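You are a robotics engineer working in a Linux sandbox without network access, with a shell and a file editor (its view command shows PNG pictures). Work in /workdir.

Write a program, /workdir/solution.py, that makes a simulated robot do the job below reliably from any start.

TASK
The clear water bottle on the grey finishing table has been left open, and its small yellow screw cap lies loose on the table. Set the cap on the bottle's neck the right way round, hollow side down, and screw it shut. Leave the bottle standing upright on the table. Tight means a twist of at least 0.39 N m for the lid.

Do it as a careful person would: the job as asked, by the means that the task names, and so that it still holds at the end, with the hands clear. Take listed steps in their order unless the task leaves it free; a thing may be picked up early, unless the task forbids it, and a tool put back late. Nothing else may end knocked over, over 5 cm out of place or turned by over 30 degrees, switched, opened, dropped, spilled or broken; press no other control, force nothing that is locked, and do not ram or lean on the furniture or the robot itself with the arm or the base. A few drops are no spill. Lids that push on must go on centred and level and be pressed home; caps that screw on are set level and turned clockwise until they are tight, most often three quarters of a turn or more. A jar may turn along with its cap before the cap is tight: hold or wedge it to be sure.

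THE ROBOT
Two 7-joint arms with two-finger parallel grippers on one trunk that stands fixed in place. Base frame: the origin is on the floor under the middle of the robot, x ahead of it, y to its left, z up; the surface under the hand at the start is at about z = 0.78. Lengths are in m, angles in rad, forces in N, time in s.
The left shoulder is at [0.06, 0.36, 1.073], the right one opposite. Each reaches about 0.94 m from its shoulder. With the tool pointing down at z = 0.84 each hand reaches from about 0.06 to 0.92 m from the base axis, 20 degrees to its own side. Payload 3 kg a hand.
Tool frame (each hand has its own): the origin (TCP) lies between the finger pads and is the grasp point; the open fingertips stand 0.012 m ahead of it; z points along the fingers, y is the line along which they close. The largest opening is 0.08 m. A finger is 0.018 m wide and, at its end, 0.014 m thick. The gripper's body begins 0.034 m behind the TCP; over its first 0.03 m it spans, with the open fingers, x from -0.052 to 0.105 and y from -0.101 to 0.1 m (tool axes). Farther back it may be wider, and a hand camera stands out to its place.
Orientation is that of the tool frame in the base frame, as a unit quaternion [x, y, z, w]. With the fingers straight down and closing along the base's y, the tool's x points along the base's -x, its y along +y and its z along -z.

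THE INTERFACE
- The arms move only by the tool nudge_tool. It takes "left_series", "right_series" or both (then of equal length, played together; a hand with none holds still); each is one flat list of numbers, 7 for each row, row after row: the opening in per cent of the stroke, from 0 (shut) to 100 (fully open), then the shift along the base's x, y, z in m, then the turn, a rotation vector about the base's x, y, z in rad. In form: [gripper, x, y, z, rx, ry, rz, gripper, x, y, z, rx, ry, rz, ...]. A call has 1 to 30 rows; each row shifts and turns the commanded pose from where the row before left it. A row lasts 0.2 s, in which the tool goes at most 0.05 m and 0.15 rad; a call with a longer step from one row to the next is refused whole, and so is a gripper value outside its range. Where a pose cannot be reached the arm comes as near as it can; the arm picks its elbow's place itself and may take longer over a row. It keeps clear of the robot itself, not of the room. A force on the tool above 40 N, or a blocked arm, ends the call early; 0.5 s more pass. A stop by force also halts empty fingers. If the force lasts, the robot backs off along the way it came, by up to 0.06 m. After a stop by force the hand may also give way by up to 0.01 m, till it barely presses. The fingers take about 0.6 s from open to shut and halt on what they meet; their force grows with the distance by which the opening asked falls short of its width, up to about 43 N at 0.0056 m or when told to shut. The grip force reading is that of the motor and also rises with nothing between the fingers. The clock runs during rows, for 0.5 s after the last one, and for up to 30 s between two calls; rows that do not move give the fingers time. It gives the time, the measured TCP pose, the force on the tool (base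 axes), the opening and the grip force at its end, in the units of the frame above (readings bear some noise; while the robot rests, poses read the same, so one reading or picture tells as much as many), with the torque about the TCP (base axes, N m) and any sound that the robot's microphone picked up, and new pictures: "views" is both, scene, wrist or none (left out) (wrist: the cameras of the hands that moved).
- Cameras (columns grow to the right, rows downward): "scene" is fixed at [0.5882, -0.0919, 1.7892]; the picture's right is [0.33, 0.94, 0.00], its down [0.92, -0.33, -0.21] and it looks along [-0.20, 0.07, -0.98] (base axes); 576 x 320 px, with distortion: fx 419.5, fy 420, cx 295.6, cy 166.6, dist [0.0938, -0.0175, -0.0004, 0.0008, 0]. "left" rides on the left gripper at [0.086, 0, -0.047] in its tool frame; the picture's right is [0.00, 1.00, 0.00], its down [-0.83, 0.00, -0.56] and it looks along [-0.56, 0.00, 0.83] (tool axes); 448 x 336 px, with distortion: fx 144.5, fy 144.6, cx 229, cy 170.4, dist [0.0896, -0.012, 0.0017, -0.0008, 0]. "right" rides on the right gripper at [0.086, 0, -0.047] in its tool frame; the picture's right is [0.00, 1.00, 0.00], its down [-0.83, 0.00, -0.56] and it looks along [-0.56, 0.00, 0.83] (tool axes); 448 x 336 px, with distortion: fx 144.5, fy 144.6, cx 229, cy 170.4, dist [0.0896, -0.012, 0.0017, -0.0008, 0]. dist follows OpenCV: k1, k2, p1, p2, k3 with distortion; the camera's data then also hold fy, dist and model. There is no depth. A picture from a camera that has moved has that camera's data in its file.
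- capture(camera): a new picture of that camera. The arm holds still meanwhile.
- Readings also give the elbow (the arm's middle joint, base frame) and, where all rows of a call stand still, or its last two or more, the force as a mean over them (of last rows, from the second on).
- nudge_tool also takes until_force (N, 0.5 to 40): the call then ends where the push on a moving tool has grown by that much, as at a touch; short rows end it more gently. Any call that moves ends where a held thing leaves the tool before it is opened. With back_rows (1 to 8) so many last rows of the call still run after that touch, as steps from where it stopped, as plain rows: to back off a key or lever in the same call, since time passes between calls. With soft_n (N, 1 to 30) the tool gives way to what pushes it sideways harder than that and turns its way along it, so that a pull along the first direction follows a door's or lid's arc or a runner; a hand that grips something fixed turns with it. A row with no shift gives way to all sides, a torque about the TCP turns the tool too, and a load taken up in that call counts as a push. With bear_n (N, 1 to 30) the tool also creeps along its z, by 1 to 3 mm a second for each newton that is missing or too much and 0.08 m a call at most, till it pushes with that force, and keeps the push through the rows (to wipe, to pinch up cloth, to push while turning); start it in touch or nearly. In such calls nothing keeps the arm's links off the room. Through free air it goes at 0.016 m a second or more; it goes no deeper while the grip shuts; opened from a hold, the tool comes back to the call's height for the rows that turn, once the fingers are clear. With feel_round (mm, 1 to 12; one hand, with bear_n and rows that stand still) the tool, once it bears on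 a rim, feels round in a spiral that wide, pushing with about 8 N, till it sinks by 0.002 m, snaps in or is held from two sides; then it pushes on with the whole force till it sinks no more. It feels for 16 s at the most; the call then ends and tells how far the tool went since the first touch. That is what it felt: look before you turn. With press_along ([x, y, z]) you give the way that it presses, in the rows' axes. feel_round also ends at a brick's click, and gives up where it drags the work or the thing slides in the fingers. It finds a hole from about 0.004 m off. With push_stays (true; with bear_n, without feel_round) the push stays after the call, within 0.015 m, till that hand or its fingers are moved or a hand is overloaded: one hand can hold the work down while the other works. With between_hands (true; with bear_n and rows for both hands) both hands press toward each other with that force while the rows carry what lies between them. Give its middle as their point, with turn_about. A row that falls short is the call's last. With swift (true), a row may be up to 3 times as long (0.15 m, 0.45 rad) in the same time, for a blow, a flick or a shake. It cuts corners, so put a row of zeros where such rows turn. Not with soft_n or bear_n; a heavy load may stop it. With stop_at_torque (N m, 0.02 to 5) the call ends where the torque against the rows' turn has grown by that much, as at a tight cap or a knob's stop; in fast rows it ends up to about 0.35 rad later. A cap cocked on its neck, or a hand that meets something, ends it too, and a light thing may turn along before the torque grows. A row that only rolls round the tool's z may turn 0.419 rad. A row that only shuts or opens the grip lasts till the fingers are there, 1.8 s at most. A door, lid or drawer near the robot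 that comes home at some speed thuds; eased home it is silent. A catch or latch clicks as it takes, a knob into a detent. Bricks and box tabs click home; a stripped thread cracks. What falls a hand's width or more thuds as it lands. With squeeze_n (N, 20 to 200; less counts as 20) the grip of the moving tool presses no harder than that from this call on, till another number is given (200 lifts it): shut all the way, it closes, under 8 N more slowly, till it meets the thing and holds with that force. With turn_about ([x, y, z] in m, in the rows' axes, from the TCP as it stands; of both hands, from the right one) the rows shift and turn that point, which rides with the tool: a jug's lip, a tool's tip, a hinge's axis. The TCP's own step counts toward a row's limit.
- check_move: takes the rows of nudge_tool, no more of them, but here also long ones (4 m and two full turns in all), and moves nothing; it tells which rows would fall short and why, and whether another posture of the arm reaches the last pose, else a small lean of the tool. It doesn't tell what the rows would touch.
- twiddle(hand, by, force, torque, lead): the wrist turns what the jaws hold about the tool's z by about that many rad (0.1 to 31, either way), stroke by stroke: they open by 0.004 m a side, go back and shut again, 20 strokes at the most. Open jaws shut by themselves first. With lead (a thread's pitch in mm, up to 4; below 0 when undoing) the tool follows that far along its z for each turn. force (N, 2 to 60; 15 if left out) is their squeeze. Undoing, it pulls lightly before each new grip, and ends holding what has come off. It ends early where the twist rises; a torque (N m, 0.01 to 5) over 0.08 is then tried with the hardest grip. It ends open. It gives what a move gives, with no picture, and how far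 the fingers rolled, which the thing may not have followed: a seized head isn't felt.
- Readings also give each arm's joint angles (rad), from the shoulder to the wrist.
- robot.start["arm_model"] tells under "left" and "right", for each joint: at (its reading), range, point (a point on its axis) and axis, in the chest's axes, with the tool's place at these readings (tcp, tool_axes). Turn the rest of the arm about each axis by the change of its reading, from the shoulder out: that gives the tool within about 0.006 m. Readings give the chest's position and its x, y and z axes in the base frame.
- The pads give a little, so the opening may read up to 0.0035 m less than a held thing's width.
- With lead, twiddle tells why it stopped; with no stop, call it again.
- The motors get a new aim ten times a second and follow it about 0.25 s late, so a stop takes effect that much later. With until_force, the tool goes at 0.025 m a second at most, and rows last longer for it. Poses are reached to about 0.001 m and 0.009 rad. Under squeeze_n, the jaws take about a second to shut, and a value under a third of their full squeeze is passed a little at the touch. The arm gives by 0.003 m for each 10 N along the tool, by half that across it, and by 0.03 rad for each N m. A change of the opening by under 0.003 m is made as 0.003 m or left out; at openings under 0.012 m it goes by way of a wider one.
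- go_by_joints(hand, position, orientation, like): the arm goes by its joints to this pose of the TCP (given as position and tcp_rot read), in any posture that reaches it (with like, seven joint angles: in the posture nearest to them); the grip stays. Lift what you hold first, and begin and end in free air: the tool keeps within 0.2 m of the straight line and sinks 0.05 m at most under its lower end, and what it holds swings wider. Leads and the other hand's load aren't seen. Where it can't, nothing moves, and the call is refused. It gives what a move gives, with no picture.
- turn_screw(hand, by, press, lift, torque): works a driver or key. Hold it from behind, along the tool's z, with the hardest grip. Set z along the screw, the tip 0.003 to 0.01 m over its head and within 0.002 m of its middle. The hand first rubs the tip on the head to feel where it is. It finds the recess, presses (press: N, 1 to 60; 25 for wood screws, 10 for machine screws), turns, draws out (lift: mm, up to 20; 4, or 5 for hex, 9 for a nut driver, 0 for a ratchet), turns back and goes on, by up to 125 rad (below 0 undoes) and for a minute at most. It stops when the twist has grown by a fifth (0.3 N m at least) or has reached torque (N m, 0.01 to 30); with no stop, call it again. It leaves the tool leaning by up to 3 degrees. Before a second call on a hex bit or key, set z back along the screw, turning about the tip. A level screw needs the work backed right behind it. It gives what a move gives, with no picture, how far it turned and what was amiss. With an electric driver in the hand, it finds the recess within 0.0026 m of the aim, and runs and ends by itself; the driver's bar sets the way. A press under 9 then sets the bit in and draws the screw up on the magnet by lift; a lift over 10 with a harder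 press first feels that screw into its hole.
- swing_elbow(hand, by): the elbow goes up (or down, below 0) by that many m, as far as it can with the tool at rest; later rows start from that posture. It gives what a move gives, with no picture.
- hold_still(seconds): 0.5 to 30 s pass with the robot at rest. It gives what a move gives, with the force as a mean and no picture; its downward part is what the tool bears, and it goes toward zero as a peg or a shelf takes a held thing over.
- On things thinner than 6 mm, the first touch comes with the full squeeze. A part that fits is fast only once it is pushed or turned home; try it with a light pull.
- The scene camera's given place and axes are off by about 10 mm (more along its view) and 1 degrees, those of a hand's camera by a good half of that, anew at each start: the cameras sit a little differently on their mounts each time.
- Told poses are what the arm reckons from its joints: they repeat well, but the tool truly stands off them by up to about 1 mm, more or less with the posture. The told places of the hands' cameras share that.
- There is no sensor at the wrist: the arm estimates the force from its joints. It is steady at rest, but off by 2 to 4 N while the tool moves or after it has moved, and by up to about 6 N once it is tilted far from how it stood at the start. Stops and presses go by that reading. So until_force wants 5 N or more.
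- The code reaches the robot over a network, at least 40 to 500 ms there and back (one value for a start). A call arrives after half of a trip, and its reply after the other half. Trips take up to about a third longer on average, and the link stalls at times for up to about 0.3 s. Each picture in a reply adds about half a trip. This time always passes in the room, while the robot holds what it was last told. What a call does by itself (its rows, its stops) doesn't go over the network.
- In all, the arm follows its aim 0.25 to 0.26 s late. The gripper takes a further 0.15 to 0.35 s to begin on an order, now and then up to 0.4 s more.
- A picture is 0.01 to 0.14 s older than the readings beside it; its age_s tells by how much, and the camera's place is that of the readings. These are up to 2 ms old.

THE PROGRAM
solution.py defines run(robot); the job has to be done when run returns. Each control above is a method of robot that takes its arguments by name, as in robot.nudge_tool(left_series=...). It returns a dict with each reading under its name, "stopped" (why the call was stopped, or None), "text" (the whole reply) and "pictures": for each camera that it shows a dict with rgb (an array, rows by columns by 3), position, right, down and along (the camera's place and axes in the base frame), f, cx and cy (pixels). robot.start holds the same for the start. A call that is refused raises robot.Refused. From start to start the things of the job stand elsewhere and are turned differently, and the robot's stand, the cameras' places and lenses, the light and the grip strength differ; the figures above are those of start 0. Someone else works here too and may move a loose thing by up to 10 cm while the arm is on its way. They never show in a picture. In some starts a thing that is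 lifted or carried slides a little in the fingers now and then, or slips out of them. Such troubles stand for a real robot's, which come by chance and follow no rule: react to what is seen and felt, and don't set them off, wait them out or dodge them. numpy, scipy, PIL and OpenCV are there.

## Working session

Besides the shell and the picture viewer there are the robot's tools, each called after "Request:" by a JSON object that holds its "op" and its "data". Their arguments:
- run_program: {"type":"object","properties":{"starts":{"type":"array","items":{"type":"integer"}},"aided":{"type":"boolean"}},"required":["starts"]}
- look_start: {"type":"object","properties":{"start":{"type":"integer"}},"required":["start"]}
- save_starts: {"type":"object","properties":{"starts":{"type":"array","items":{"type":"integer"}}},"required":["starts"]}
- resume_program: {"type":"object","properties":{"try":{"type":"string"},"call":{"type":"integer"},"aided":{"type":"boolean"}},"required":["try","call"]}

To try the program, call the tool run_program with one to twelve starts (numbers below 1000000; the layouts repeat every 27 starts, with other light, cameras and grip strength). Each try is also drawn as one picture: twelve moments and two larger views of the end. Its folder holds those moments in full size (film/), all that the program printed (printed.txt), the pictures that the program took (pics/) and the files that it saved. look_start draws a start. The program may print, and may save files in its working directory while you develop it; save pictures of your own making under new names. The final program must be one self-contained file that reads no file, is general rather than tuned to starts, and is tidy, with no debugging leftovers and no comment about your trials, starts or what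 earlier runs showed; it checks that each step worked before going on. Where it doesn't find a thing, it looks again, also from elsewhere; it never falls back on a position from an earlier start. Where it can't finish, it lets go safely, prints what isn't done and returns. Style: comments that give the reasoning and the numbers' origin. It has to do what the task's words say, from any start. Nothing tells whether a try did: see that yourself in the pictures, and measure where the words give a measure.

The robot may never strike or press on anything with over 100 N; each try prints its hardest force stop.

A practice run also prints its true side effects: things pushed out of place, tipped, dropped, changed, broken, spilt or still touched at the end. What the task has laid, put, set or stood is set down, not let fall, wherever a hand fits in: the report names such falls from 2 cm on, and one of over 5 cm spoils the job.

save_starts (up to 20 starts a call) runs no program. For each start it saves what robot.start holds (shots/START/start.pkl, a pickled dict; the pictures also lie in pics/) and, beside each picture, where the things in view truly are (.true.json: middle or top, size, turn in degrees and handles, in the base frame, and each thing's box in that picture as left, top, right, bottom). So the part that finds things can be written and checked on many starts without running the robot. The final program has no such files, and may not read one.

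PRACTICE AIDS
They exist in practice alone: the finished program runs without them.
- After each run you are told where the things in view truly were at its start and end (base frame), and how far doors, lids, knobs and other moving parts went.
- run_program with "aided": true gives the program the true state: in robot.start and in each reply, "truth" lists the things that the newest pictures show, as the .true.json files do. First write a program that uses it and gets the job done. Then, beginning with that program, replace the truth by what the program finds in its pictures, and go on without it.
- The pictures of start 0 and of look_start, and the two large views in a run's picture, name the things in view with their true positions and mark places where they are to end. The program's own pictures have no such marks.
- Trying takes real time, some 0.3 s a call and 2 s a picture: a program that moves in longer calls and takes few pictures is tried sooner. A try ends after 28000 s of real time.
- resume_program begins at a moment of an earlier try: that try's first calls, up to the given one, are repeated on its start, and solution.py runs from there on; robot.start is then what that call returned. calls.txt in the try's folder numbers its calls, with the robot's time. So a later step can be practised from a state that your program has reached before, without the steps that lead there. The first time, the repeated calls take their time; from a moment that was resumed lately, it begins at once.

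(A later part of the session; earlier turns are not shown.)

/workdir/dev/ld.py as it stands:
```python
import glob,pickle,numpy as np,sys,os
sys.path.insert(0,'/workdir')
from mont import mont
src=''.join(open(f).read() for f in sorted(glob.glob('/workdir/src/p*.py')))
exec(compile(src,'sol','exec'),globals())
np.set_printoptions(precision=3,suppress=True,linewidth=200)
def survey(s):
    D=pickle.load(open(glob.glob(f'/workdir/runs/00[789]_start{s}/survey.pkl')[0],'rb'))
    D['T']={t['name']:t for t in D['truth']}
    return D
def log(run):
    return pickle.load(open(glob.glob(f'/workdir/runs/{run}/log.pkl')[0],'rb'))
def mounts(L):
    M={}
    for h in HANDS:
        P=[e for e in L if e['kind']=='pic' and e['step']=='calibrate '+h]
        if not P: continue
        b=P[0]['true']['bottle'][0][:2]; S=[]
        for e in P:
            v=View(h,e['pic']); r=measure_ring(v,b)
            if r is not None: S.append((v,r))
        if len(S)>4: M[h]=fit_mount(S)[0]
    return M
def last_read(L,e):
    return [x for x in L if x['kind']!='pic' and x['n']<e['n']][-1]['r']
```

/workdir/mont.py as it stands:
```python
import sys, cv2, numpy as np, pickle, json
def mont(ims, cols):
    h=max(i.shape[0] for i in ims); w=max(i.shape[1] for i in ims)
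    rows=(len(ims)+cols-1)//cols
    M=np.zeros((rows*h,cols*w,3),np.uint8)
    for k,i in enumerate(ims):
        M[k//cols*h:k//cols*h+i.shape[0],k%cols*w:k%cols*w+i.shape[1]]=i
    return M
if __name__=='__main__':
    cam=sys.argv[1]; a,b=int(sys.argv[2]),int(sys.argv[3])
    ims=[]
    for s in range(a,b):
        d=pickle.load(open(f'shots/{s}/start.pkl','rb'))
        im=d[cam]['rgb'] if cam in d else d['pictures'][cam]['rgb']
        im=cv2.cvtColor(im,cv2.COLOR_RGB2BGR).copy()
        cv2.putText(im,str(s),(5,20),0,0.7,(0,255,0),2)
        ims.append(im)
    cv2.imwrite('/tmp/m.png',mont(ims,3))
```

```bash
cd /workdir; for s in 81 85 86; do echo "=== $s"; grep -v "## bottle\|## cap" runs/013_start$s/printed.txt | cut -c1-190 | head -42; done
```

```text
=== 81
> [0 t=0] survey 
> [15 t=20] calibrate left 45mm lean 0
   mount n=7 [ 0.1  3.8  3.   7.  -1.6 -7.4] miss 0.12px [ 0.8 -0.3]
> [35 t=48] calibrate right 45mm lean 0
   mount n=8 [  8.5  -4.8  -4.9   1.9 -10.5  -1.1] miss 0.25px [0.4 0.3]
> [56 t=76] pick_cap left 57mm lean 0
   measure_cap #61 [0.4422 0.0343] err [0.2 0.3]mm (-0.1, 1.0)
   held #65 prior [-0.1  0.   8.5] fit [-0.6  9.1 -0.5] s0.75 true [0.1 0.1 7.7] tilt 0
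> [68 t=100] seat_cap left 120mm lean 0
   measure_ring #72 [ 0.5926 -0.0982] err [ 0.6 -0.2]mm (14.8, 1.0)
   held #73 prior [-0.1  0.   8.5] fit [0.2 8.2 1.2] s0.94 true [-0.5  0.7  8.2] tilt 0
   touch #78 True [ 0.5922 -0.0985  1.0461] cap-bottle [1. 0.] z 1.038 tilt 0 in hand [-0.7  0.6  8.1]
> [83 t=122] screw right 44mm lean -90 left 117mm lean 0
   measure_cap #95 [ 0.5914 -0.0989] err [-0.6  0.1]mm (-0.2, 1.0)
   stroke 138 False 0.39 [ 0.07 -0.12  0.1 ]
   stroke 254 True 0.39 [-0.11  0.09 -0.1 ]
   stroke 259 True 0.49 [-0.29  0.29 -0.29]
   stroke 266 True 0.59 [-0.37  0.42 -0.39]
   stroke 270 True 0.69 [-0.31  0.31 -0.31]
   stroke 279 True 0.7899999999999999 [ 0.02 -0.02  0.02]
   stroke 287 True 0.8899999999999999 [-0.1  0.1 -0.1]
   stroke 326 True 0.9899999999999999 [ 0.07 -0.05  0.06]
Trouble: the cap does not become tight.
> [236 t=330] survey 
> [253 t=356] pick_cap left 117mm lean 0
   measure_cap #258 [ 0.5908 -0.0961] err [-2.2  0.9]mm (-0.5, 1.0)
> [264 t=373] lay_cap 
   ## call 267 nudge_tool stopped: stopped in row 8 (left hand): the force on the tool passed its limit at 49 N (the readings are from after the stop); the commanded pose is now the measured
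Trouble: the left hand was stopped: stopped in row 8 (left hand): the force on the tool passed its limit at 49 N (the readings are from after the stop); the commanded pose is now the measure
> [271 t=386] survey 
> [288 t=412] lay_cap 
   ## call 293 nudge_tool stopped: stopped in row 8 (left hand): the force on the tool passed its limit at 49 N (the readings are from after the stop); the commanded pose is now the measured
Trouble: the left hand was stopped: stopped in row 8 (left hand): the force on the tool passed its limit at 49 N (the readings are from after the stop); the commanded pose is now the measure
> [298 t=433] survey 
> [315 t=457] lay_cap 
   ## call 320 nudge_tool stopped: stopped in row 8 (left hand): the force on the tool passed its limit at 47 N (the readings are from after the stop); the commanded pose is now the measured
Trouble: the left hand was stopped: stopped in row 8 (left hand): the force on the tool passed its limit at 47 N (the readings are from after the stop); the commanded pose is now the measure
> [325 t=477] survey 
> [342 t=500] lay_cap 
   ## call 347 nudge_tool stopped: stopped in row 7 (left hand): the force on the tool passed its limit at 47 N (the readings are from after the stop); the commanded pose is now the measured
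Trouble: the left hand was stopped: stopped in row 7 (left hand): the force on the tool passed its limit at 47 N (the readings are from after the stop); the commanded pose is now the measure
> [352 t=520] survey 
=== 85
> [0 t=0] survey 
> [15 t=24] calibrate left 36mm lean 20
   mount n=8 [ 6.4 -1.9 -7.   3.5 10.8  3.5] miss 0.38px [ 0. -0.]
> [37 t=56] calibrate right 36mm lean 20
   mount n=8 [-3.6 -0.4 -6.4 -5.6  6.5 -3.1] miss 0.32px [-0.4 -0.4]
> [63 t=98] pick_cap left 51mm lean 0
   measure_cap #68 [0.4414 0.1601] err [-0.6  0.1]mm (0.0, 1.0)
   held #72 prior [-0.1 -0.   9.2] fit [ 0.1  9.  -0.6] s0.90 true [-0.7 -0.1  8.5] tilt 0
> [75 t=121] seat_cap left 120mm lean 0
   measure_ring #79 [0.7409 0.0465] err [-0.1  0.5]mm (14.9, 1.0)
   held #80 prior [-0.1 -0.   9.2] fit [ 0.4  8.1 -0.2] s0.96 true [-0.6  0.3  8.2] tilt 0
   touch #85 True [0.7402 0.046  1.0472] cap-bottle [0. 0.] z 1.038 tilt 0 in hand [ 0.1 -0.1  9.2]
> [90 t=146] screw right 43mm lean -90 left 117mm lean 0
   measure_cap #102 [0.7405 0.0467] err [-0.5  0.7]mm (-0.1, 1.0)
   stroke 137 False 0.39 [-0.04  0.08 -0.06]
   stroke 258 True 0.39 [-0.12  0.21 -0.16]
   stroke 262 True 0.49 [-0.34  0.31 -0.32]
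   stroke 267 True 0.59 [-0.36  0.58 -0.47]
   stroke 270 True 0.69 [-0.48  0.32 -0.4 ]
   stroke 276 True 0.7899999999999999 [-0.26  0.38 -0.32]
   stroke 281 True 0.8899999999999999 [-0.39  0.27 -0.33]
   stroke 286 True 0.9899999999999999 [-0.2   0.24 -0.22]
Trouble: the cap does not become tight.
> [243 t=369] survey 
> [260 t=397] pick_cap left 117mm lean 0
   measure_cap #265 [0.7389 0.0503] err [-2.1  3.3]mm (-0.2, 1.0)
> [271 t=415] lay_cap 
   ## call 277 nudge_tool stopped: stopped in row 7 (left hand): the force on the tool passed its limit at 48 N (the readings are from after the stop); the commanded pose is now the measured
Trouble: the left hand was stopped: stopped in row 7 (left hand): the force on the tool passed its limit at 48 N (the readings are from after the stop); the commanded pose is now the measure
   ## call 280 go_by_joints stopped: stopped (left hand): the held thing left the tool; the commanded pose is now the measured one
   ## call 280 heard: thud
Trouble: the left arm was stopped: stopped (left hand): the held thing left the tool; the commanded pose is now the measured one.
> [284 t=440] survey 
> [301 t=466] pick_cap right 51mm lean 0
   measure_cap #306 None  None
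Trouble: the bottle is not where it was.
> [309 t=481] survey 
> [326 t=508] pick_cap right 51mm lean 0
   measure_cap #331 None  None
Trouble: the bottle is not where it was.
> [334 t=524] survey 
> [351 t=551] pick_cap right 51mm lean 0
=== 86
> [0 t=0] survey 
> [15 t=22] calibrate left 45mm lean 0
   mount n=8 [  4.7  -7.2  -6.1 -11.8   0.4  13.9] miss 0.23px [0.1 0.6]
> [37 t=56] calibrate right 45mm lean 0
   mount n=8 [ 0.9  4.2 11.8  5.6  1.1  4.7] miss 0.20px [-0.1  0.5]
> [58 t=88] pick_cap left 36mm lean 0
   measure_cap #64 [0.4656 0.1118] err [-0.4 -0.2]mm (-0.1, 0.94)
   held #68 prior [0.4 0.  8.8] fit [-2.8 11.1 -3.7] s0.73 true [-0.8 -0.4  8.1] tilt 0
> [71 t=114] seat_cap left 71mm lean 0
   measure_ring #75 [0.5727 0.0039] err [-0.3  0.9]mm (14.7, 1.0)
   held #76 prior [0.4 0.  8.8] fit [-0.9  9.6 -0.2] s0.94 true [-0.4 -0.2  8.7] tilt 0
   touch #81 True [0.5747 0.0035 1.0556] cap-bottle [2. 0.] z 1.045 tilt 4 in hand [ 0.4 -0.5 10.6]
   touch #85 True [0.5767 0.0034 1.0555] cap-bottle [4. 0.] z 1.045 tilt 3 in hand [ 0.3 -0.3 10.5]
   touch #89 True [0.5724 0.0041 1.0554] cap-bottle [0. 1.] z 1.045 tilt 4 in hand [ 0.1 -0.1 10.4]
   touch #93 True [0.575  0.0048 1.0554] cap-bottle [3. 2.] z 1.045 tilt 4 in hand [-0.3  0.3 10.4]
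   touch #97 True [0.5742 0.0028 1.0555] cap-bottle [2. 0.] z 1.045 tilt 3 in hand [-0.2  0.3 10.5]
   touch #101 True [0.5752 0.0027 1.0556] cap-bottle [3. 0.] z 1.045 tilt 3 in hand [-0.1  0.4 10.6]
   touch #105 True [0.5735 0.0051 1.0554] cap-bottle [1. 2.] z 1.045 tilt 3 in hand [ 0.1 -0.  10.4]
   touch #109 True [0.578  0.0032 1.0557] cap-bottle [6. 0.] z 1.045 tilt 3 in hand [-0.3 -0.2 10.7]
   touch #113 True [0.5718 0.0042 1.0482] cap-bottle [-1.  0.] z 1.038 tilt 0 in hand [ 0.4 -0.2 10.2]
> [118 t=170] screw right 43mm lean -90 left 60mm lean 0
   measure_cap #129 [0.5718 0.0049] err [-1.2  0.9]mm (-0.2, 1.0)
   stroke 137 False 0.39 [0.04 0.02 0.01]
   stroke 251 True 0.39 [-0.21  0.22 -0.22]
   stroke 257 True 0.49 [-0.32  0.24 -0.28]
   stroke 262 True 0.59 [-0.34  0.21 -0.27]
   stroke 267 True 0.69 [-0.38  0.51 -0.44]
   stroke 326 True 0.7899999999999999 [-0.02 -0.03  0.  ]
   stroke 389 True 0.8899999999999999 [-0.01  0.01 -0.01]
   stroke 452 True 0.9899999999999999 [-0.12  0.14 -0.13]
Trouble: the cap does not become tight.
> [269 t=404] survey 
> [286 t=431] pick_cap left 58mm lean 0
   measure_cap #291 [0.5697 0.0065] err [-3.3  0.5]mm (-0.6, 1.0)
> [297 t=449] lay_cap 
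   ## call 299 nudge_tool stopped: stopped in row 7 (left hand): the force on the tool passed its limit at 40 N (the readings are from after the stop); the commanded pose is now the measured
Trouble: the left hand was stopped: stopped in row 7 (left hand): the force on the tool passed its limit at 40 N (the readings are from after the stop); the commanded pose is now the measure
> [302 t=460] survey 
> [321 t=491] lay_cap 
   ## call 327 nudge_tool stopped: stopped in row 7 (left hand): the force on the tool passed its limit at 58 N (the readings are from after the stop); the commanded pose is now the measured
Trouble: the left hand was stopped: stopped in row 7 (left hand): the force on the tool passed its limit at 58 N (the readings are from after the stop); the commanded pose is now the measure
   ## call 330 go_by_joints stopped: stopped (left hand): the held thing left the tool; the commanded pose is now the measured one
```

```bash
cd /workdir && for s in 82 84; do echo "=== $s"; cut -c1-170 runs/013_start$s/printed.txt | head -62; done
```

```text
=== 82
> [0 t=0] survey 
> [15 t=26] calibrate left 36mm lean 20
   mount n=8 [-5.  -2.5 -6.2 -6.1  4.4 -7.8] miss 0.26px [ 1.1 -0.2]
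> [37 t=64] calibrate right 45mm lean 0
   mount n=8 [-0.8 -1.4 -8.2  4.7  2.5 -1.4] miss 0.31px [0.4 0.4]
> [58 t=100] pick_cap left 45mm lean 25
   measure_cap #64 [0.7358 0.1531] err [0.8 0.1]mm (0.1, 1.0)
   held #68 prior [-3.9 -0.   8.3] fit [-4.   8.9 -2.2] s0.98 true [-5.2  0.6  6.9] tilt 0
> [71 t=129] seat_cap left 52mm lean 25
   measure_ring #74 [ 0.6843 -0.1321] err [ 1.3 -0.1]mm (14.9, 1.0)
   held #75 prior [-3.9 -0.   8.3] fit [-2.6  9.  -3.6] s1.00 true [-4.2  0.1  7.7] tilt 0
   touch #80 True [ 0.6834 -0.1312  1.0537] cap-bottle [0. 1.] z 1.044 tilt 1 in hand [-4.5 -0.2  8.6]
   touch #84 True [ 0.6822 -0.1313  1.053 ] cap-bottle [-1.  1.] z 1.044 tilt 5 in hand [-4.  -0.3  8.1]
   touch #88 True [ 0.686  -0.1321  1.0555] cap-bottle [2. 0.] z 1.046 tilt 5 in hand [-4.9  0.   8.2]
   touch #92 True [ 0.6828 -0.1335  1.0548] cap-bottle [-1. -1.] z 1.045 tilt 5 in hand [-4.9 -0.4  8.5]
   touch #96 True [ 0.6849 -0.1311  1.0553] cap-bottle [1. 1.] z 1.046 tilt 5 in hand [-4.8  0.1  8. ]
   touch #100 True [ 0.6837 -0.1302  1.0549] cap-bottle [0. 2.] z 1.045 tilt 5 in hand [-4.8 -0.1  8.7]
   touch #104 True [ 0.6848 -0.1338  1.0554] cap-bottle [ 1. -2.] z 1.046 tilt 5 in hand [-4.7  0.4  8.2]
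   touch #108 True [ 0.6805 -0.1317  1.0537] cap-bottle [-3.  0.] z 1.044 tilt 5 in hand [-4.5  0.3  8.6]
   touch #112 True [ 0.6879 -0.1321  1.0554] cap-bottle [4. 0.] z 1.046 tilt 5 in hand [-4.8  0.   8.1]
   touch #116 True [ 0.6817 -0.1332  1.0542] cap-bottle [-2. -1.] z 1.045 tilt 4 in hand [-4.5 -0.1  8.1]
   touch #120 True [ 0.6871 -0.1315  1.0556] cap-bottle [3. 0.] z 1.046 tilt 5 in hand [-5.   0.6  8.3]
   touch #124 True [ 0.6823 -0.1301  1.0544] cap-bottle [-1.  2.] z 1.045 tilt 5 in hand [-4.3 -0.1  8.4]
   touch #128 True [ 0.6864 -0.1334  1.0553] cap-bottle [ 3. -1.] z 1.046 tilt 5 in hand [-4.3 -0.4  8.2]
   touch #132 True [ 0.6791 -0.1319  1.0536] cap-bottle [-4.  0.] z 1.044 tilt 5 in hand [-4.2  0.2  8.6]
   touch #136 True [ 0.6896 -0.1327  1.0553] cap-bottle [ 6. -1.] z 1.046 tilt 4 in hand [-4.4  0.4  8.2]
Trouble: the cap does not sink onto the neck.
> [141 t=227] survey 
   ## cap [0.423 0.376 1.241] -> [0.433 0.294 1.227] tilt 21 at call 143 t=230.1
   ## cap [0.433 0.294 1.227] -> [0.424 0.211 1.211] tilt 20 at call 144 t=232.1
   ## cap [0.424 0.211 1.211] -> [0.546 0.207 1.222] tilt 20 at call 149 t=239.3
   ## cap [0.546 0.207 1.222] -> [0.664 0.21  1.191] tilt 20 at call 150 t=241.0
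   ## cap [0.664 0.211 1.191] -> [0.553 0.315 1.24 ] tilt 21 at call 155 t=249.6
   ## cap [0.553 0.315 1.24 ] -> [0.422 0.378 1.241] tilt 20 at call 156 t=251.5
> [158 t=256] lay_cap 
   ## cap [0.735 0.153 0.805] -> [0.735 0.153 0.788] tilt 4 at call 164 t=271.6
   touch #164 True [0.736  0.1527 0.7974] 
> [170 t=288] pick_cap left 44mm lean 25
   measure_cap #176 [0.737  0.1531] err [1.  0.1]mm (0.1, 1.0)
   held #180 prior [-4.6 -0.   9.4] fit [-5.2 10.4 -4.6] s0.96 true [-5.1 -0.2  8.3] tilt 0
   ## cap [0.735 0.154 0.804] -> [0.646 0.148 0.787] tilt 179 at call 182 t=312.0
   ## call 182 nudge_tool stopped: stopped in row 4 (left hand): the held thing left the tool; the commanded pose is now the measured one
Trouble: the left hand was stopped: stopped in row 4 (left hand): the held thing left the tool; the commanded pose is now the measured one.
> [186 t=324] survey 
Trouble: the cap has left the fingers.
> [204 t=357] survey 
> [221 t=386] pick_cap right 43mm lean 0
   measure_cap #227 [0.6482 0.1484] err [2.2 0.4]mm (0.1, 0.94)
Trouble: the cap is not where it was.
> [231 t=413] survey 
> [248 t=444] pick_cap right 43mm lean 0
   measure_cap #254 [0.6479 0.1487] err [1.9 0.7]mm (0.1, 0.94)
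Trouble: the cap is not where it was.
> [258 t=469] survey 
> [275 t=500] pick_cap right 43mm lean 0
   measure_cap #281 [0.6483 0.1485] err [2.3 0.5]mm (0.0, 0.92)
Trouble: the cap is not where it was.
> [285 t=526] survey 
> [302 t=556] pick_cap right 43mm lean 0
   measure_cap #308 [0.6482 0.1484] err [2.2 0.4]mm (0.0, 0.94)
Trouble: the cap is not where it was.
> [312 t=581] survey 
=== 84
> [0 t=0] survey 
> [16 t=23] calibrate left 36mm lean 20
   mount n=8 [ 0.1  1.9  3.7 -3.5 12.8  2.7] miss 0.24px [0.9 0.5]
> [38 t=55] calibrate right 45mm lean 0
   mount n=8 [ 1.4 -2.9 10.6 19.5  9.6 -1.7] miss 0.23px [0.3 0.3]
> [61 t=88] pick_cap left 47mm lean 35
   measure_cap #68 [0.7301 0.1906] err [ 0.1 -0.4]mm (0.2, 1.0)
   held #72 prior [-6.1  0.   8.4] fit [-8.5  9.2 -1.3] s0.88 true [-5.7  0.1  7.7] tilt 0
   ## cap [0.722 0.217 0.843] -> [0.695 0.279 0.787] tilt 180 at call 75 t=113.6
   ## call 75 nudge_tool stopped: stopped in row 8 (left hand): the held thing left the tool; the commanded pose is now the measured one
Trouble: the left hand was stopped: stopped in row 8 (left hand): the held thing left the tool; the commanded pose is now the measured one.
> [80 t=122] survey 
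> [98 t=147] pick_cap left 60mm lean 15
   measure_cap #104 [0.696  0.2796] err [1.  0.6]mm (0.1, 0.83)
   held #108 prior [-1.4  0.   9.5] fit [0.5 8.2 2. ] s0.94 true [-0.2  0.5  9.1] tilt 180
> [111 t=171] seat_cap left 118mm lean 15
   ## cap [0.702 0.286 1.101] -> [0.739 0.203 0.787] tilt 180 at call 112 t=172.7
   ## call 112 go_by_joints stopped: stopped (left hand): the held thing left the tool; the commanded pose is now the measured one
   ## call 112 heard: thud
Trouble: the left arm was stopped: stopped (left hand): the held thing left the tool; the commanded pose is now the measured one.
> [115 t=179] survey 
> [133 t=207] pick_cap left 42mm lean 25
   measure_cap #140 [0.739  0.2035] err [-0.   0.5]mm (0.6, 1.0)
   held #144 prior [-4.2 -0.   9.1] fit [-4.1  8.8 -1.7] s0.88 true [-3.7  0.5  8.5] tilt 180
   ## cap [0.733 0.223 0.847] -> [0.75  0.226 0.786] tilt 0 at call 147 t=230.7
   ## call 147 nudge_tool stopped: stopped in row 12 (left hand): the held thing left the tool; the commanded pose is now the measured one
   ## call 147 heard: thud
Trouble: the left hand was stopped: stopped in row 12 (left hand): the held thing left the tool; the commanded pose is now the measured one.
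> [152 t=240] survey 
> [170 t=267] pick_cap left 48mm lean 25
   measure_cap #177 [0.7508 0.2258] err [ 0.8 -0.2]mm (-0.1, 1.0)
   held #181 prior [-4.2  0.   8.3] fit [-3.8  8.8 -5.6] s0.96 true [-4.   0.3  7.5] tilt 0
> [184 t=293] seat_cap left 115mm lean 25
   ## call 185 go_by_joints stopped: stopped (left hand): the held thing left the tool; the commanded pose is now the measured one
   ## call 185 heard: thud
Trouble: the left arm was stopped: stopped (left hand): the held thing left the tool; the commanded pose is now the measured one.
   ## cap [ 0.748 -0.015  0.796] -> [0.769 0.007 0.786] tilt 180 at call 186 t=296.1
> [190 t=304] survey 
> [208 t=332] carry bottle right 103mm lean 0
   measure_ring #214 [ 0.6748 -0.0979] err [0.8 0.1]mm (15.0, 1.0)
   ## bottle [ 0.674 -0.097  0.909] -> [ 0.675 -0.097  0.926] tilt 0 at call 218 t=366.5
   ## bottle [ 0.675 -0.097  0.926] -> [ 0.774 -0.198  0.926] tilt 1 at call 219 t=370.7
   ## bottle [ 0.774 -0.198  0.926] -> [ 0.775 -0.197  0.909] tilt 1 at call 220 t=373.8
   touch #220 True [ 0.774  -0.1973  1.0301] 
> [225 t=384] pick_cap right 37mm lean 25
   measure_cap #232 [0.7673 0.0074] err [-1.7  0.4]mm (0.4, 0.96)
   held #236 prior [-4.4 -0.  10. ] fit [-2.3  8.1  2.3] s0.88 true [-2.5 -0.7 10.1] tilt 180
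> [239 t=410] seat_cap right 109mm lean 25
   measure_ring #242 [ 0.7761 -0.1975] err [0.1 0.5]mm (15.1, 1.0)
   held #243 prior [-4.4 -0.  10. ] fit [-1.3  9.  -0.4] s0.94 true [-3.  -0.4 10.7] tilt 179
   touch #248 True [ 0.7751 -0.1974  1.0553] cap-bottle [1. 0.] z 1.045 tilt 180 in hand [-2.6  0.  10.2]
   touch #252 True [ 0.7746 -0.1964  1.0552] cap-bottle [1. 1.] z 1.045 tilt 180 in hand [-2.1 -0.1 10.3]
   touch #256 True [ 0.7773 -0.198   1.0553] cap-bottle [3. 0.] z 1.045 tilt 180 in hand [-2.8 -0.5 10. ]
   touch #260 True [ 0.7746 -0.1983  1.0552] cap-bottle [ 1. -1.] z 1.045 tilt 180 in hand [-2.1 -0.  10.3]
   touch #264 True [ 0.7778 -0.196   1.0553] cap-bottle [4. 2.] z 1.045 tilt 179 in hand [-2.4 -0.6 10.2]
   touch #268 True [ 0.7753 -0.1956  1.0553] cap-bottle [1. 2.] z 1.045 tilt 179 in hand [-2.7 -0.1 10.1]
   touch #272 True [ 0.7761 -0.1986  1.0554] cap-bottle [ 2. -1.] z 1.045 tilt 180 in hand [-2.7 -0.2 10.2]
   touch #276 True [ 0.7726 -0.1963  1.0552] cap-bottle [-1.  2.] z 1.045 tilt 179 in hand [-2.4 -1.  10.2]
   touch #280 True [ 0.7789 -0.1984  1.0553] cap-bottle [ 5. -1.] z 1.045 tilt 179 in hand [-2.3 -0.  10.3]
   touch #284 True [ 0.7724 -0.1978  1.0552] cap-bottle [-1.  0.] z 1.045 tilt 180 in hand [-2.  -0.6 10.3]
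   touch #288 True [ 0.7791 -0.1963  1.0549] cap-bottle [5. 1.] z 1.045 tilt 180 in hand [-2.4  0.   9.8]
   touch #292 True [ 0.7734 -0.195   1.0553] cap-bottle [0. 3.] z 1.045 tilt 180 in hand [-2.1 -0.7 10.4]
```

```bash
cd /workdir/dev && cat > th.py <<'EOF'
from ld import *
run,a,b=sys.argv[1],int(sys.argv[2]),int(sys.argv[3]); h=sys.argv[4]
for e in log(run)['log']:
    if a<=e['n']<=b and e['kind']!='pic':
        r=e['r']; T={t['name']:t for t in r.get('truth',[])}; p=np.array(r[h+'_position']); A=Rotation.from_quat(r[h+'_tcp_rot']).as_matrix()
        l=T.get(sys.argv[5] if len(sys.argv)>5 else 'lid')
        print(e['n'],e['kind'][:5],r['time'],p,'w',r[h+'_width'],r[h+'_grasp_force'],l and (np.round(A.T@(np.array(l['centre'])-p)*1e3,1),l['tilt'],l['yaw']),(r['stopped'] or '')[:30])
EOF
python th.py 013_start84 69 76 left; python th.py 013_start84 106 113 left; python th.py 013_start84 142 148 left; python th.py 013_start84 179 186 left;  python th.py 013_start84 234 246 right; python th.py 013_start84 302 310 right; echo; python th.py 013_start82 66 80 left;  python th.py 013_start82 178 183 left
```

```text
69 nudge 104.9 [0.73  0.19  0.815] w 0.0562 0.1 (array([-17.7,  -0.4,  23.3]), 0, -132.0) 
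70 nudge 106.6 [0.731 0.191 0.797] w 0.0562 0.1 (array([-6.5,  1.1,  8.4]), 0, -132.0) 
71 nudge 108.3 [0.731 0.191 0.797] w 0.0304 36.5 (array([-6.5, -0.1,  7.1]), 0, -132.0) 
73 nudge 109.9 [0.729 0.189 0.815] w 0.0304 36.1 (array([-6.5, -0.3,  8.3]), 0, -132.0) 
74 nudge 111.4 [0.722 0.216 0.853] w 0.0304 35.8 (array([-6.2,  0.1,  8. ]), 1, -132.0) 
75 nudge 113.6 [0.722 0.215 0.932] w 0.0 28.0 (array([-139.9,    8.9,   79.7]), 180, -169.0) stopped in row 8 (left hand): 
76 nudge 115.3 [0.722 0.215 0.932] w 0.0562 0.0 None 
106 nudge 160.8 [0.696 0.28  0.796] w 0.0562 0.1 None 
107 nudge 162.9 [0.697 0.28  0.796] w 0.0304 36.2 (array([-0.2,  0.5,  9.1]), 180, -169.0) 
109 nudge 164.3 [0.695 0.279 0.816] w 0.0304 35.9 (array([-0.6,  0.3,  9.2]), 179, -170.0) 
110 nudge 165.9 [0.703 0.288 0.859] w 0.0304 36.1 (array([-0.5, -0.3,  9.7]), 180, -170.0) 
111 nudge 170.8 [0.704 0.288 1.11 ] w 0.0304 36.2 (array([-0. ,  0. ,  9.5]), 179, -171.0) 
112 go_by 172.7 [0.717 0.218 1.12 ] w 0.0 27.1 (array([-65.8,   4.9, 327.4]), 180, 111.0) stopped (left hand): the held 
113 nudge 174.4 [0.717 0.22  1.12 ] w 0.0558 0.1 None 
142 nudge 223.0 [0.738 0.203 0.796] w 0.0558 0.2 None 
143 nudge 224.5 [0.738 0.203 0.796] w 0.0304 35.8 (array([-3.7,  0.5,  8.5]), 180, 111.0) 
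145 nudge 226.1 [0.74  0.203 0.816] w 0.0304 36.0 (array([-4.3,  0.5,  8.5]), 180, 111.0) 
146 nudge 227.6 [0.733 0.223 0.857] w 0.0304 35.8 (array([-4. ,  0.1,  8.8]), 180, 111.0) 
147 nudge 230.7 [0.734 0.222 1.009] w 0.0 20.7 (array([-93.2, -16.5, 202.9]), 0, 139.0) stopped in row 12 (left hand):
148 nudge 232.6 [0.734 0.222 1.01 ] w 0.0558 0.1 (array([-93.4, -16.9, 203. ]), 0, 139.0) 
179 nudge 282.9 [0.751 0.226 0.795] w 0.0558 0.0 (array([-4.7,  1.1,  8.2]), 0, 139.0) 
180 nudge 284.4 [0.751 0.226 0.795] w 0.0304 35.7 (array([-4. ,  0.3,  7.5]), 0, 139.0) 
182 nudge 286.0 [0.75  0.226 0.816] w 0.0304 35.9 (array([-4.5,  0. ,  7.8]), 1, 139.0) 
183 nudge 287.7 [0.744 0.243 0.857] w 0.0304 35.6 (array([-4.3,  0.1,  7.9]), 0, 139.0) 
184 nudge 292.6 [0.743 0.243 1.11 ] w 0.0304 36.2 (array([-4. ,  0.6,  8.4]), 1, 136.0) 
185 go_by 294.6 [0.747 0.107 1.127] w 0.0 28.0 (array([-40.1,   3.8, 350.6]), 139, -97.0) stopped (left hand): the held 
186 nudge 296.1 [0.747 0.107 1.127] w 0.0562 0.1 (array([-61.1, -21. , 350.6]), 180, -162.0) 
234 nudge 400.0 [0.767 0.007 0.797] w 0.0558 0.1 (array([-3.2,  0.3, 10.8]), 180, -162.0) 
235 nudge 401.6 [0.767 0.007 0.797] w 0.0304 35.9 (array([-2.5, -0.7, 10.1]), 180, -162.0) 
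237 nudge 403.1 [0.767 0.007 0.815] w 0.0304 36.0 (array([-3.8, -0.5, 10.4]), 179, -162.0) 
238 nudge 404.6 [0.752 0.003 0.857] w 0.0304 36.4 (array([-3.3, -0.1, 10.6]), 179, -162.0) 
239 nudge 409.6 [0.751 0.002 1.109] w 0.0304 36.7 (array([-3.3, -0.4,  9.8]), 179, -162.0) 
240 go_by 411.1 [ 0.756 -0.193  1.169] w 0.0304 35.8 (array([-2.5, -0.3, 10.2]), 180, 166.0) 
241 nudge 412.6 [ 0.755 -0.191  1.108] w 0.0304 35.7 (array([-3. , -0.4, 10.7]), 179, 166.0) 
244 nudge 414.7 [ 0.776 -0.198  1.069] w 0.0304 36.2 (array([-3.2, -0.4, 10.8]), 179, 166.0) 
245 nudge 415.9 [ 0.777 -0.198  1.059] w 0.0304 35.9 (array([-3.,  0., 10.]), 179, 166.0) 
246 nudge 416.8 [ 0.775 -0.197  1.06 ] w 0.0304 35.8 (array([-2.9, -0.7, 10.3]), 180, 166.0) 
302 nudge 474.4 [ 0.78  -0.199  1.059] w 0.03 35.8 (array([-3. , -0.6,  9.9]), 180, 166.0) 
303 nudge 476.2 [ 0.78  -0.199  1.055] w 0.03 36.2 (array([-2.6, -0.2,  9.9]), 180, 166.0) stopped in row 5 (right hand):
305 nudge 478.3 [ 0.756 -0.192  1.108] w 0.03 36.3 (array([-3.2, -0.2, 12.7]), 179, 164.0) 
306 nudge 480.0 [ 0.755 -0.192  1.169] w 0.03 36.4 (array([-4.6, -0.7, 15.8]), 179, 163.0) 
307 go_by 482.0 [ 0.605 -0.101  1.276] w 0.0296 35.9 (array([-5.7, -0.3, 18.7]), 168, 144.0) 
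308 go_by 484.7 [ 0.447 -0.383  1.442] w 0.0296 36.0 (array([-6.8, -0.2, 18.2]), 150, 78.0) 
309 go_by 486.5 [ 0.422 -0.38   1.25 ] w 0.0 25.6 None stopped (right hand): the held
310 nudge 488.9 [ 0.421 -0.381  1.252] w 0.0562 0.1 None 

66 nudge 118.1 [0.736 0.153 0.796] w 0.0559 0.1 (array([-5.2, -0.3,  9.2]), 0, -133.0) 
67 nudge 119.9 [0.736 0.152 0.795] w 0.0304 31.2 (array([-5.2,  0.6,  6.9]), 0, -133.0) 
69 nudge 122.0 [0.735 0.154 0.817] w 0.0304 30.6 (array([-5.1,  0.4,  8. ]), 0, -133.0) 
70 nudge 123.8 [0.712 0.152 0.856] w 0.0304 31.0 (array([-4.8,  0.1,  8.1]), 0, -133.0) 
71 nudge 129.1 [0.713 0.153 1.109] w 0.0304 31.6 (array([-4.8,  0.7,  7.2]), 0, -133.0) 
72 go_by 132.2 [ 0.665 -0.128  1.169] w 0.0304 31.0 (array([-4.3,  0.2,  7.9]), 0, -138.0) 
73 nudge 134.7 [ 0.665 -0.13   1.108] w 0.0304 30.9 (array([-4.7,  0.1,  8.6]), 0, -138.0) 
76 nudge 137.9 [ 0.684 -0.132  1.068] w 0.0304 30.7 (array([-5.3, -0.2,  8.4]), 1, -138.0) 
77 nudge 139.2 [ 0.684 -0.133  1.058] w 0.0304 31.3 (array([-4.9, -0.5,  7.5]), 1, -138.0) 
78 nudge 140.4 [ 0.684 -0.131  1.059] w 0.0304 31.2 (array([-4.8, -0.2,  8.5]), 0, -138.0) 
79 nudge 142.6 [ 0.683 -0.131  1.054] w 0.0304 31.1 (array([-5.4, -0. ,  8.2]), 1, -138.0) stopped in row 6 (left hand): 
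178 nudge 305.4 [0.737 0.153 0.797] w 0.0564 0.0 (array([-5.6, -0.2,  9.5]), 0, -131.0) 
179 nudge 307.9 [0.737 0.153 0.797] w 0.0304 30.8 (array([-5.1, -0.2,  8.3]), 0, -131.0) 
181 nudge 310.1 [0.736 0.154 0.814] w 0.0304 30.9 (array([-5.4,  0.4,  8.7]), 1, -131.0) 
182 nudge 312.0 [0.716 0.153 0.858] w 0.0205 0.1 (array([-93.5,   6.8,  34.4]), 179, -65.0) stopped in row 4 (left hand): 
183 nudge 317.2 [0.716 0.153 1.111] w 0.0 24.4 None 
```

```bash
cd /workdir/dev && python - <<'EOF'
from ld import *
L=log('013_start84')['log']
P={e['n']:e for e in L if e['kind']=='pic'}
ims=[P[n]['pic']['rgb'] for n in (68,72,104,108,177,181)]
from PIL import Image
W=np.vstack([np.hstack(ims[:3]),np.hstack(ims[3:])])
Image.fromarray(W.astype(np.uint8)).save('/tmp/m.png')
EOF
```

```text
(no output)
```

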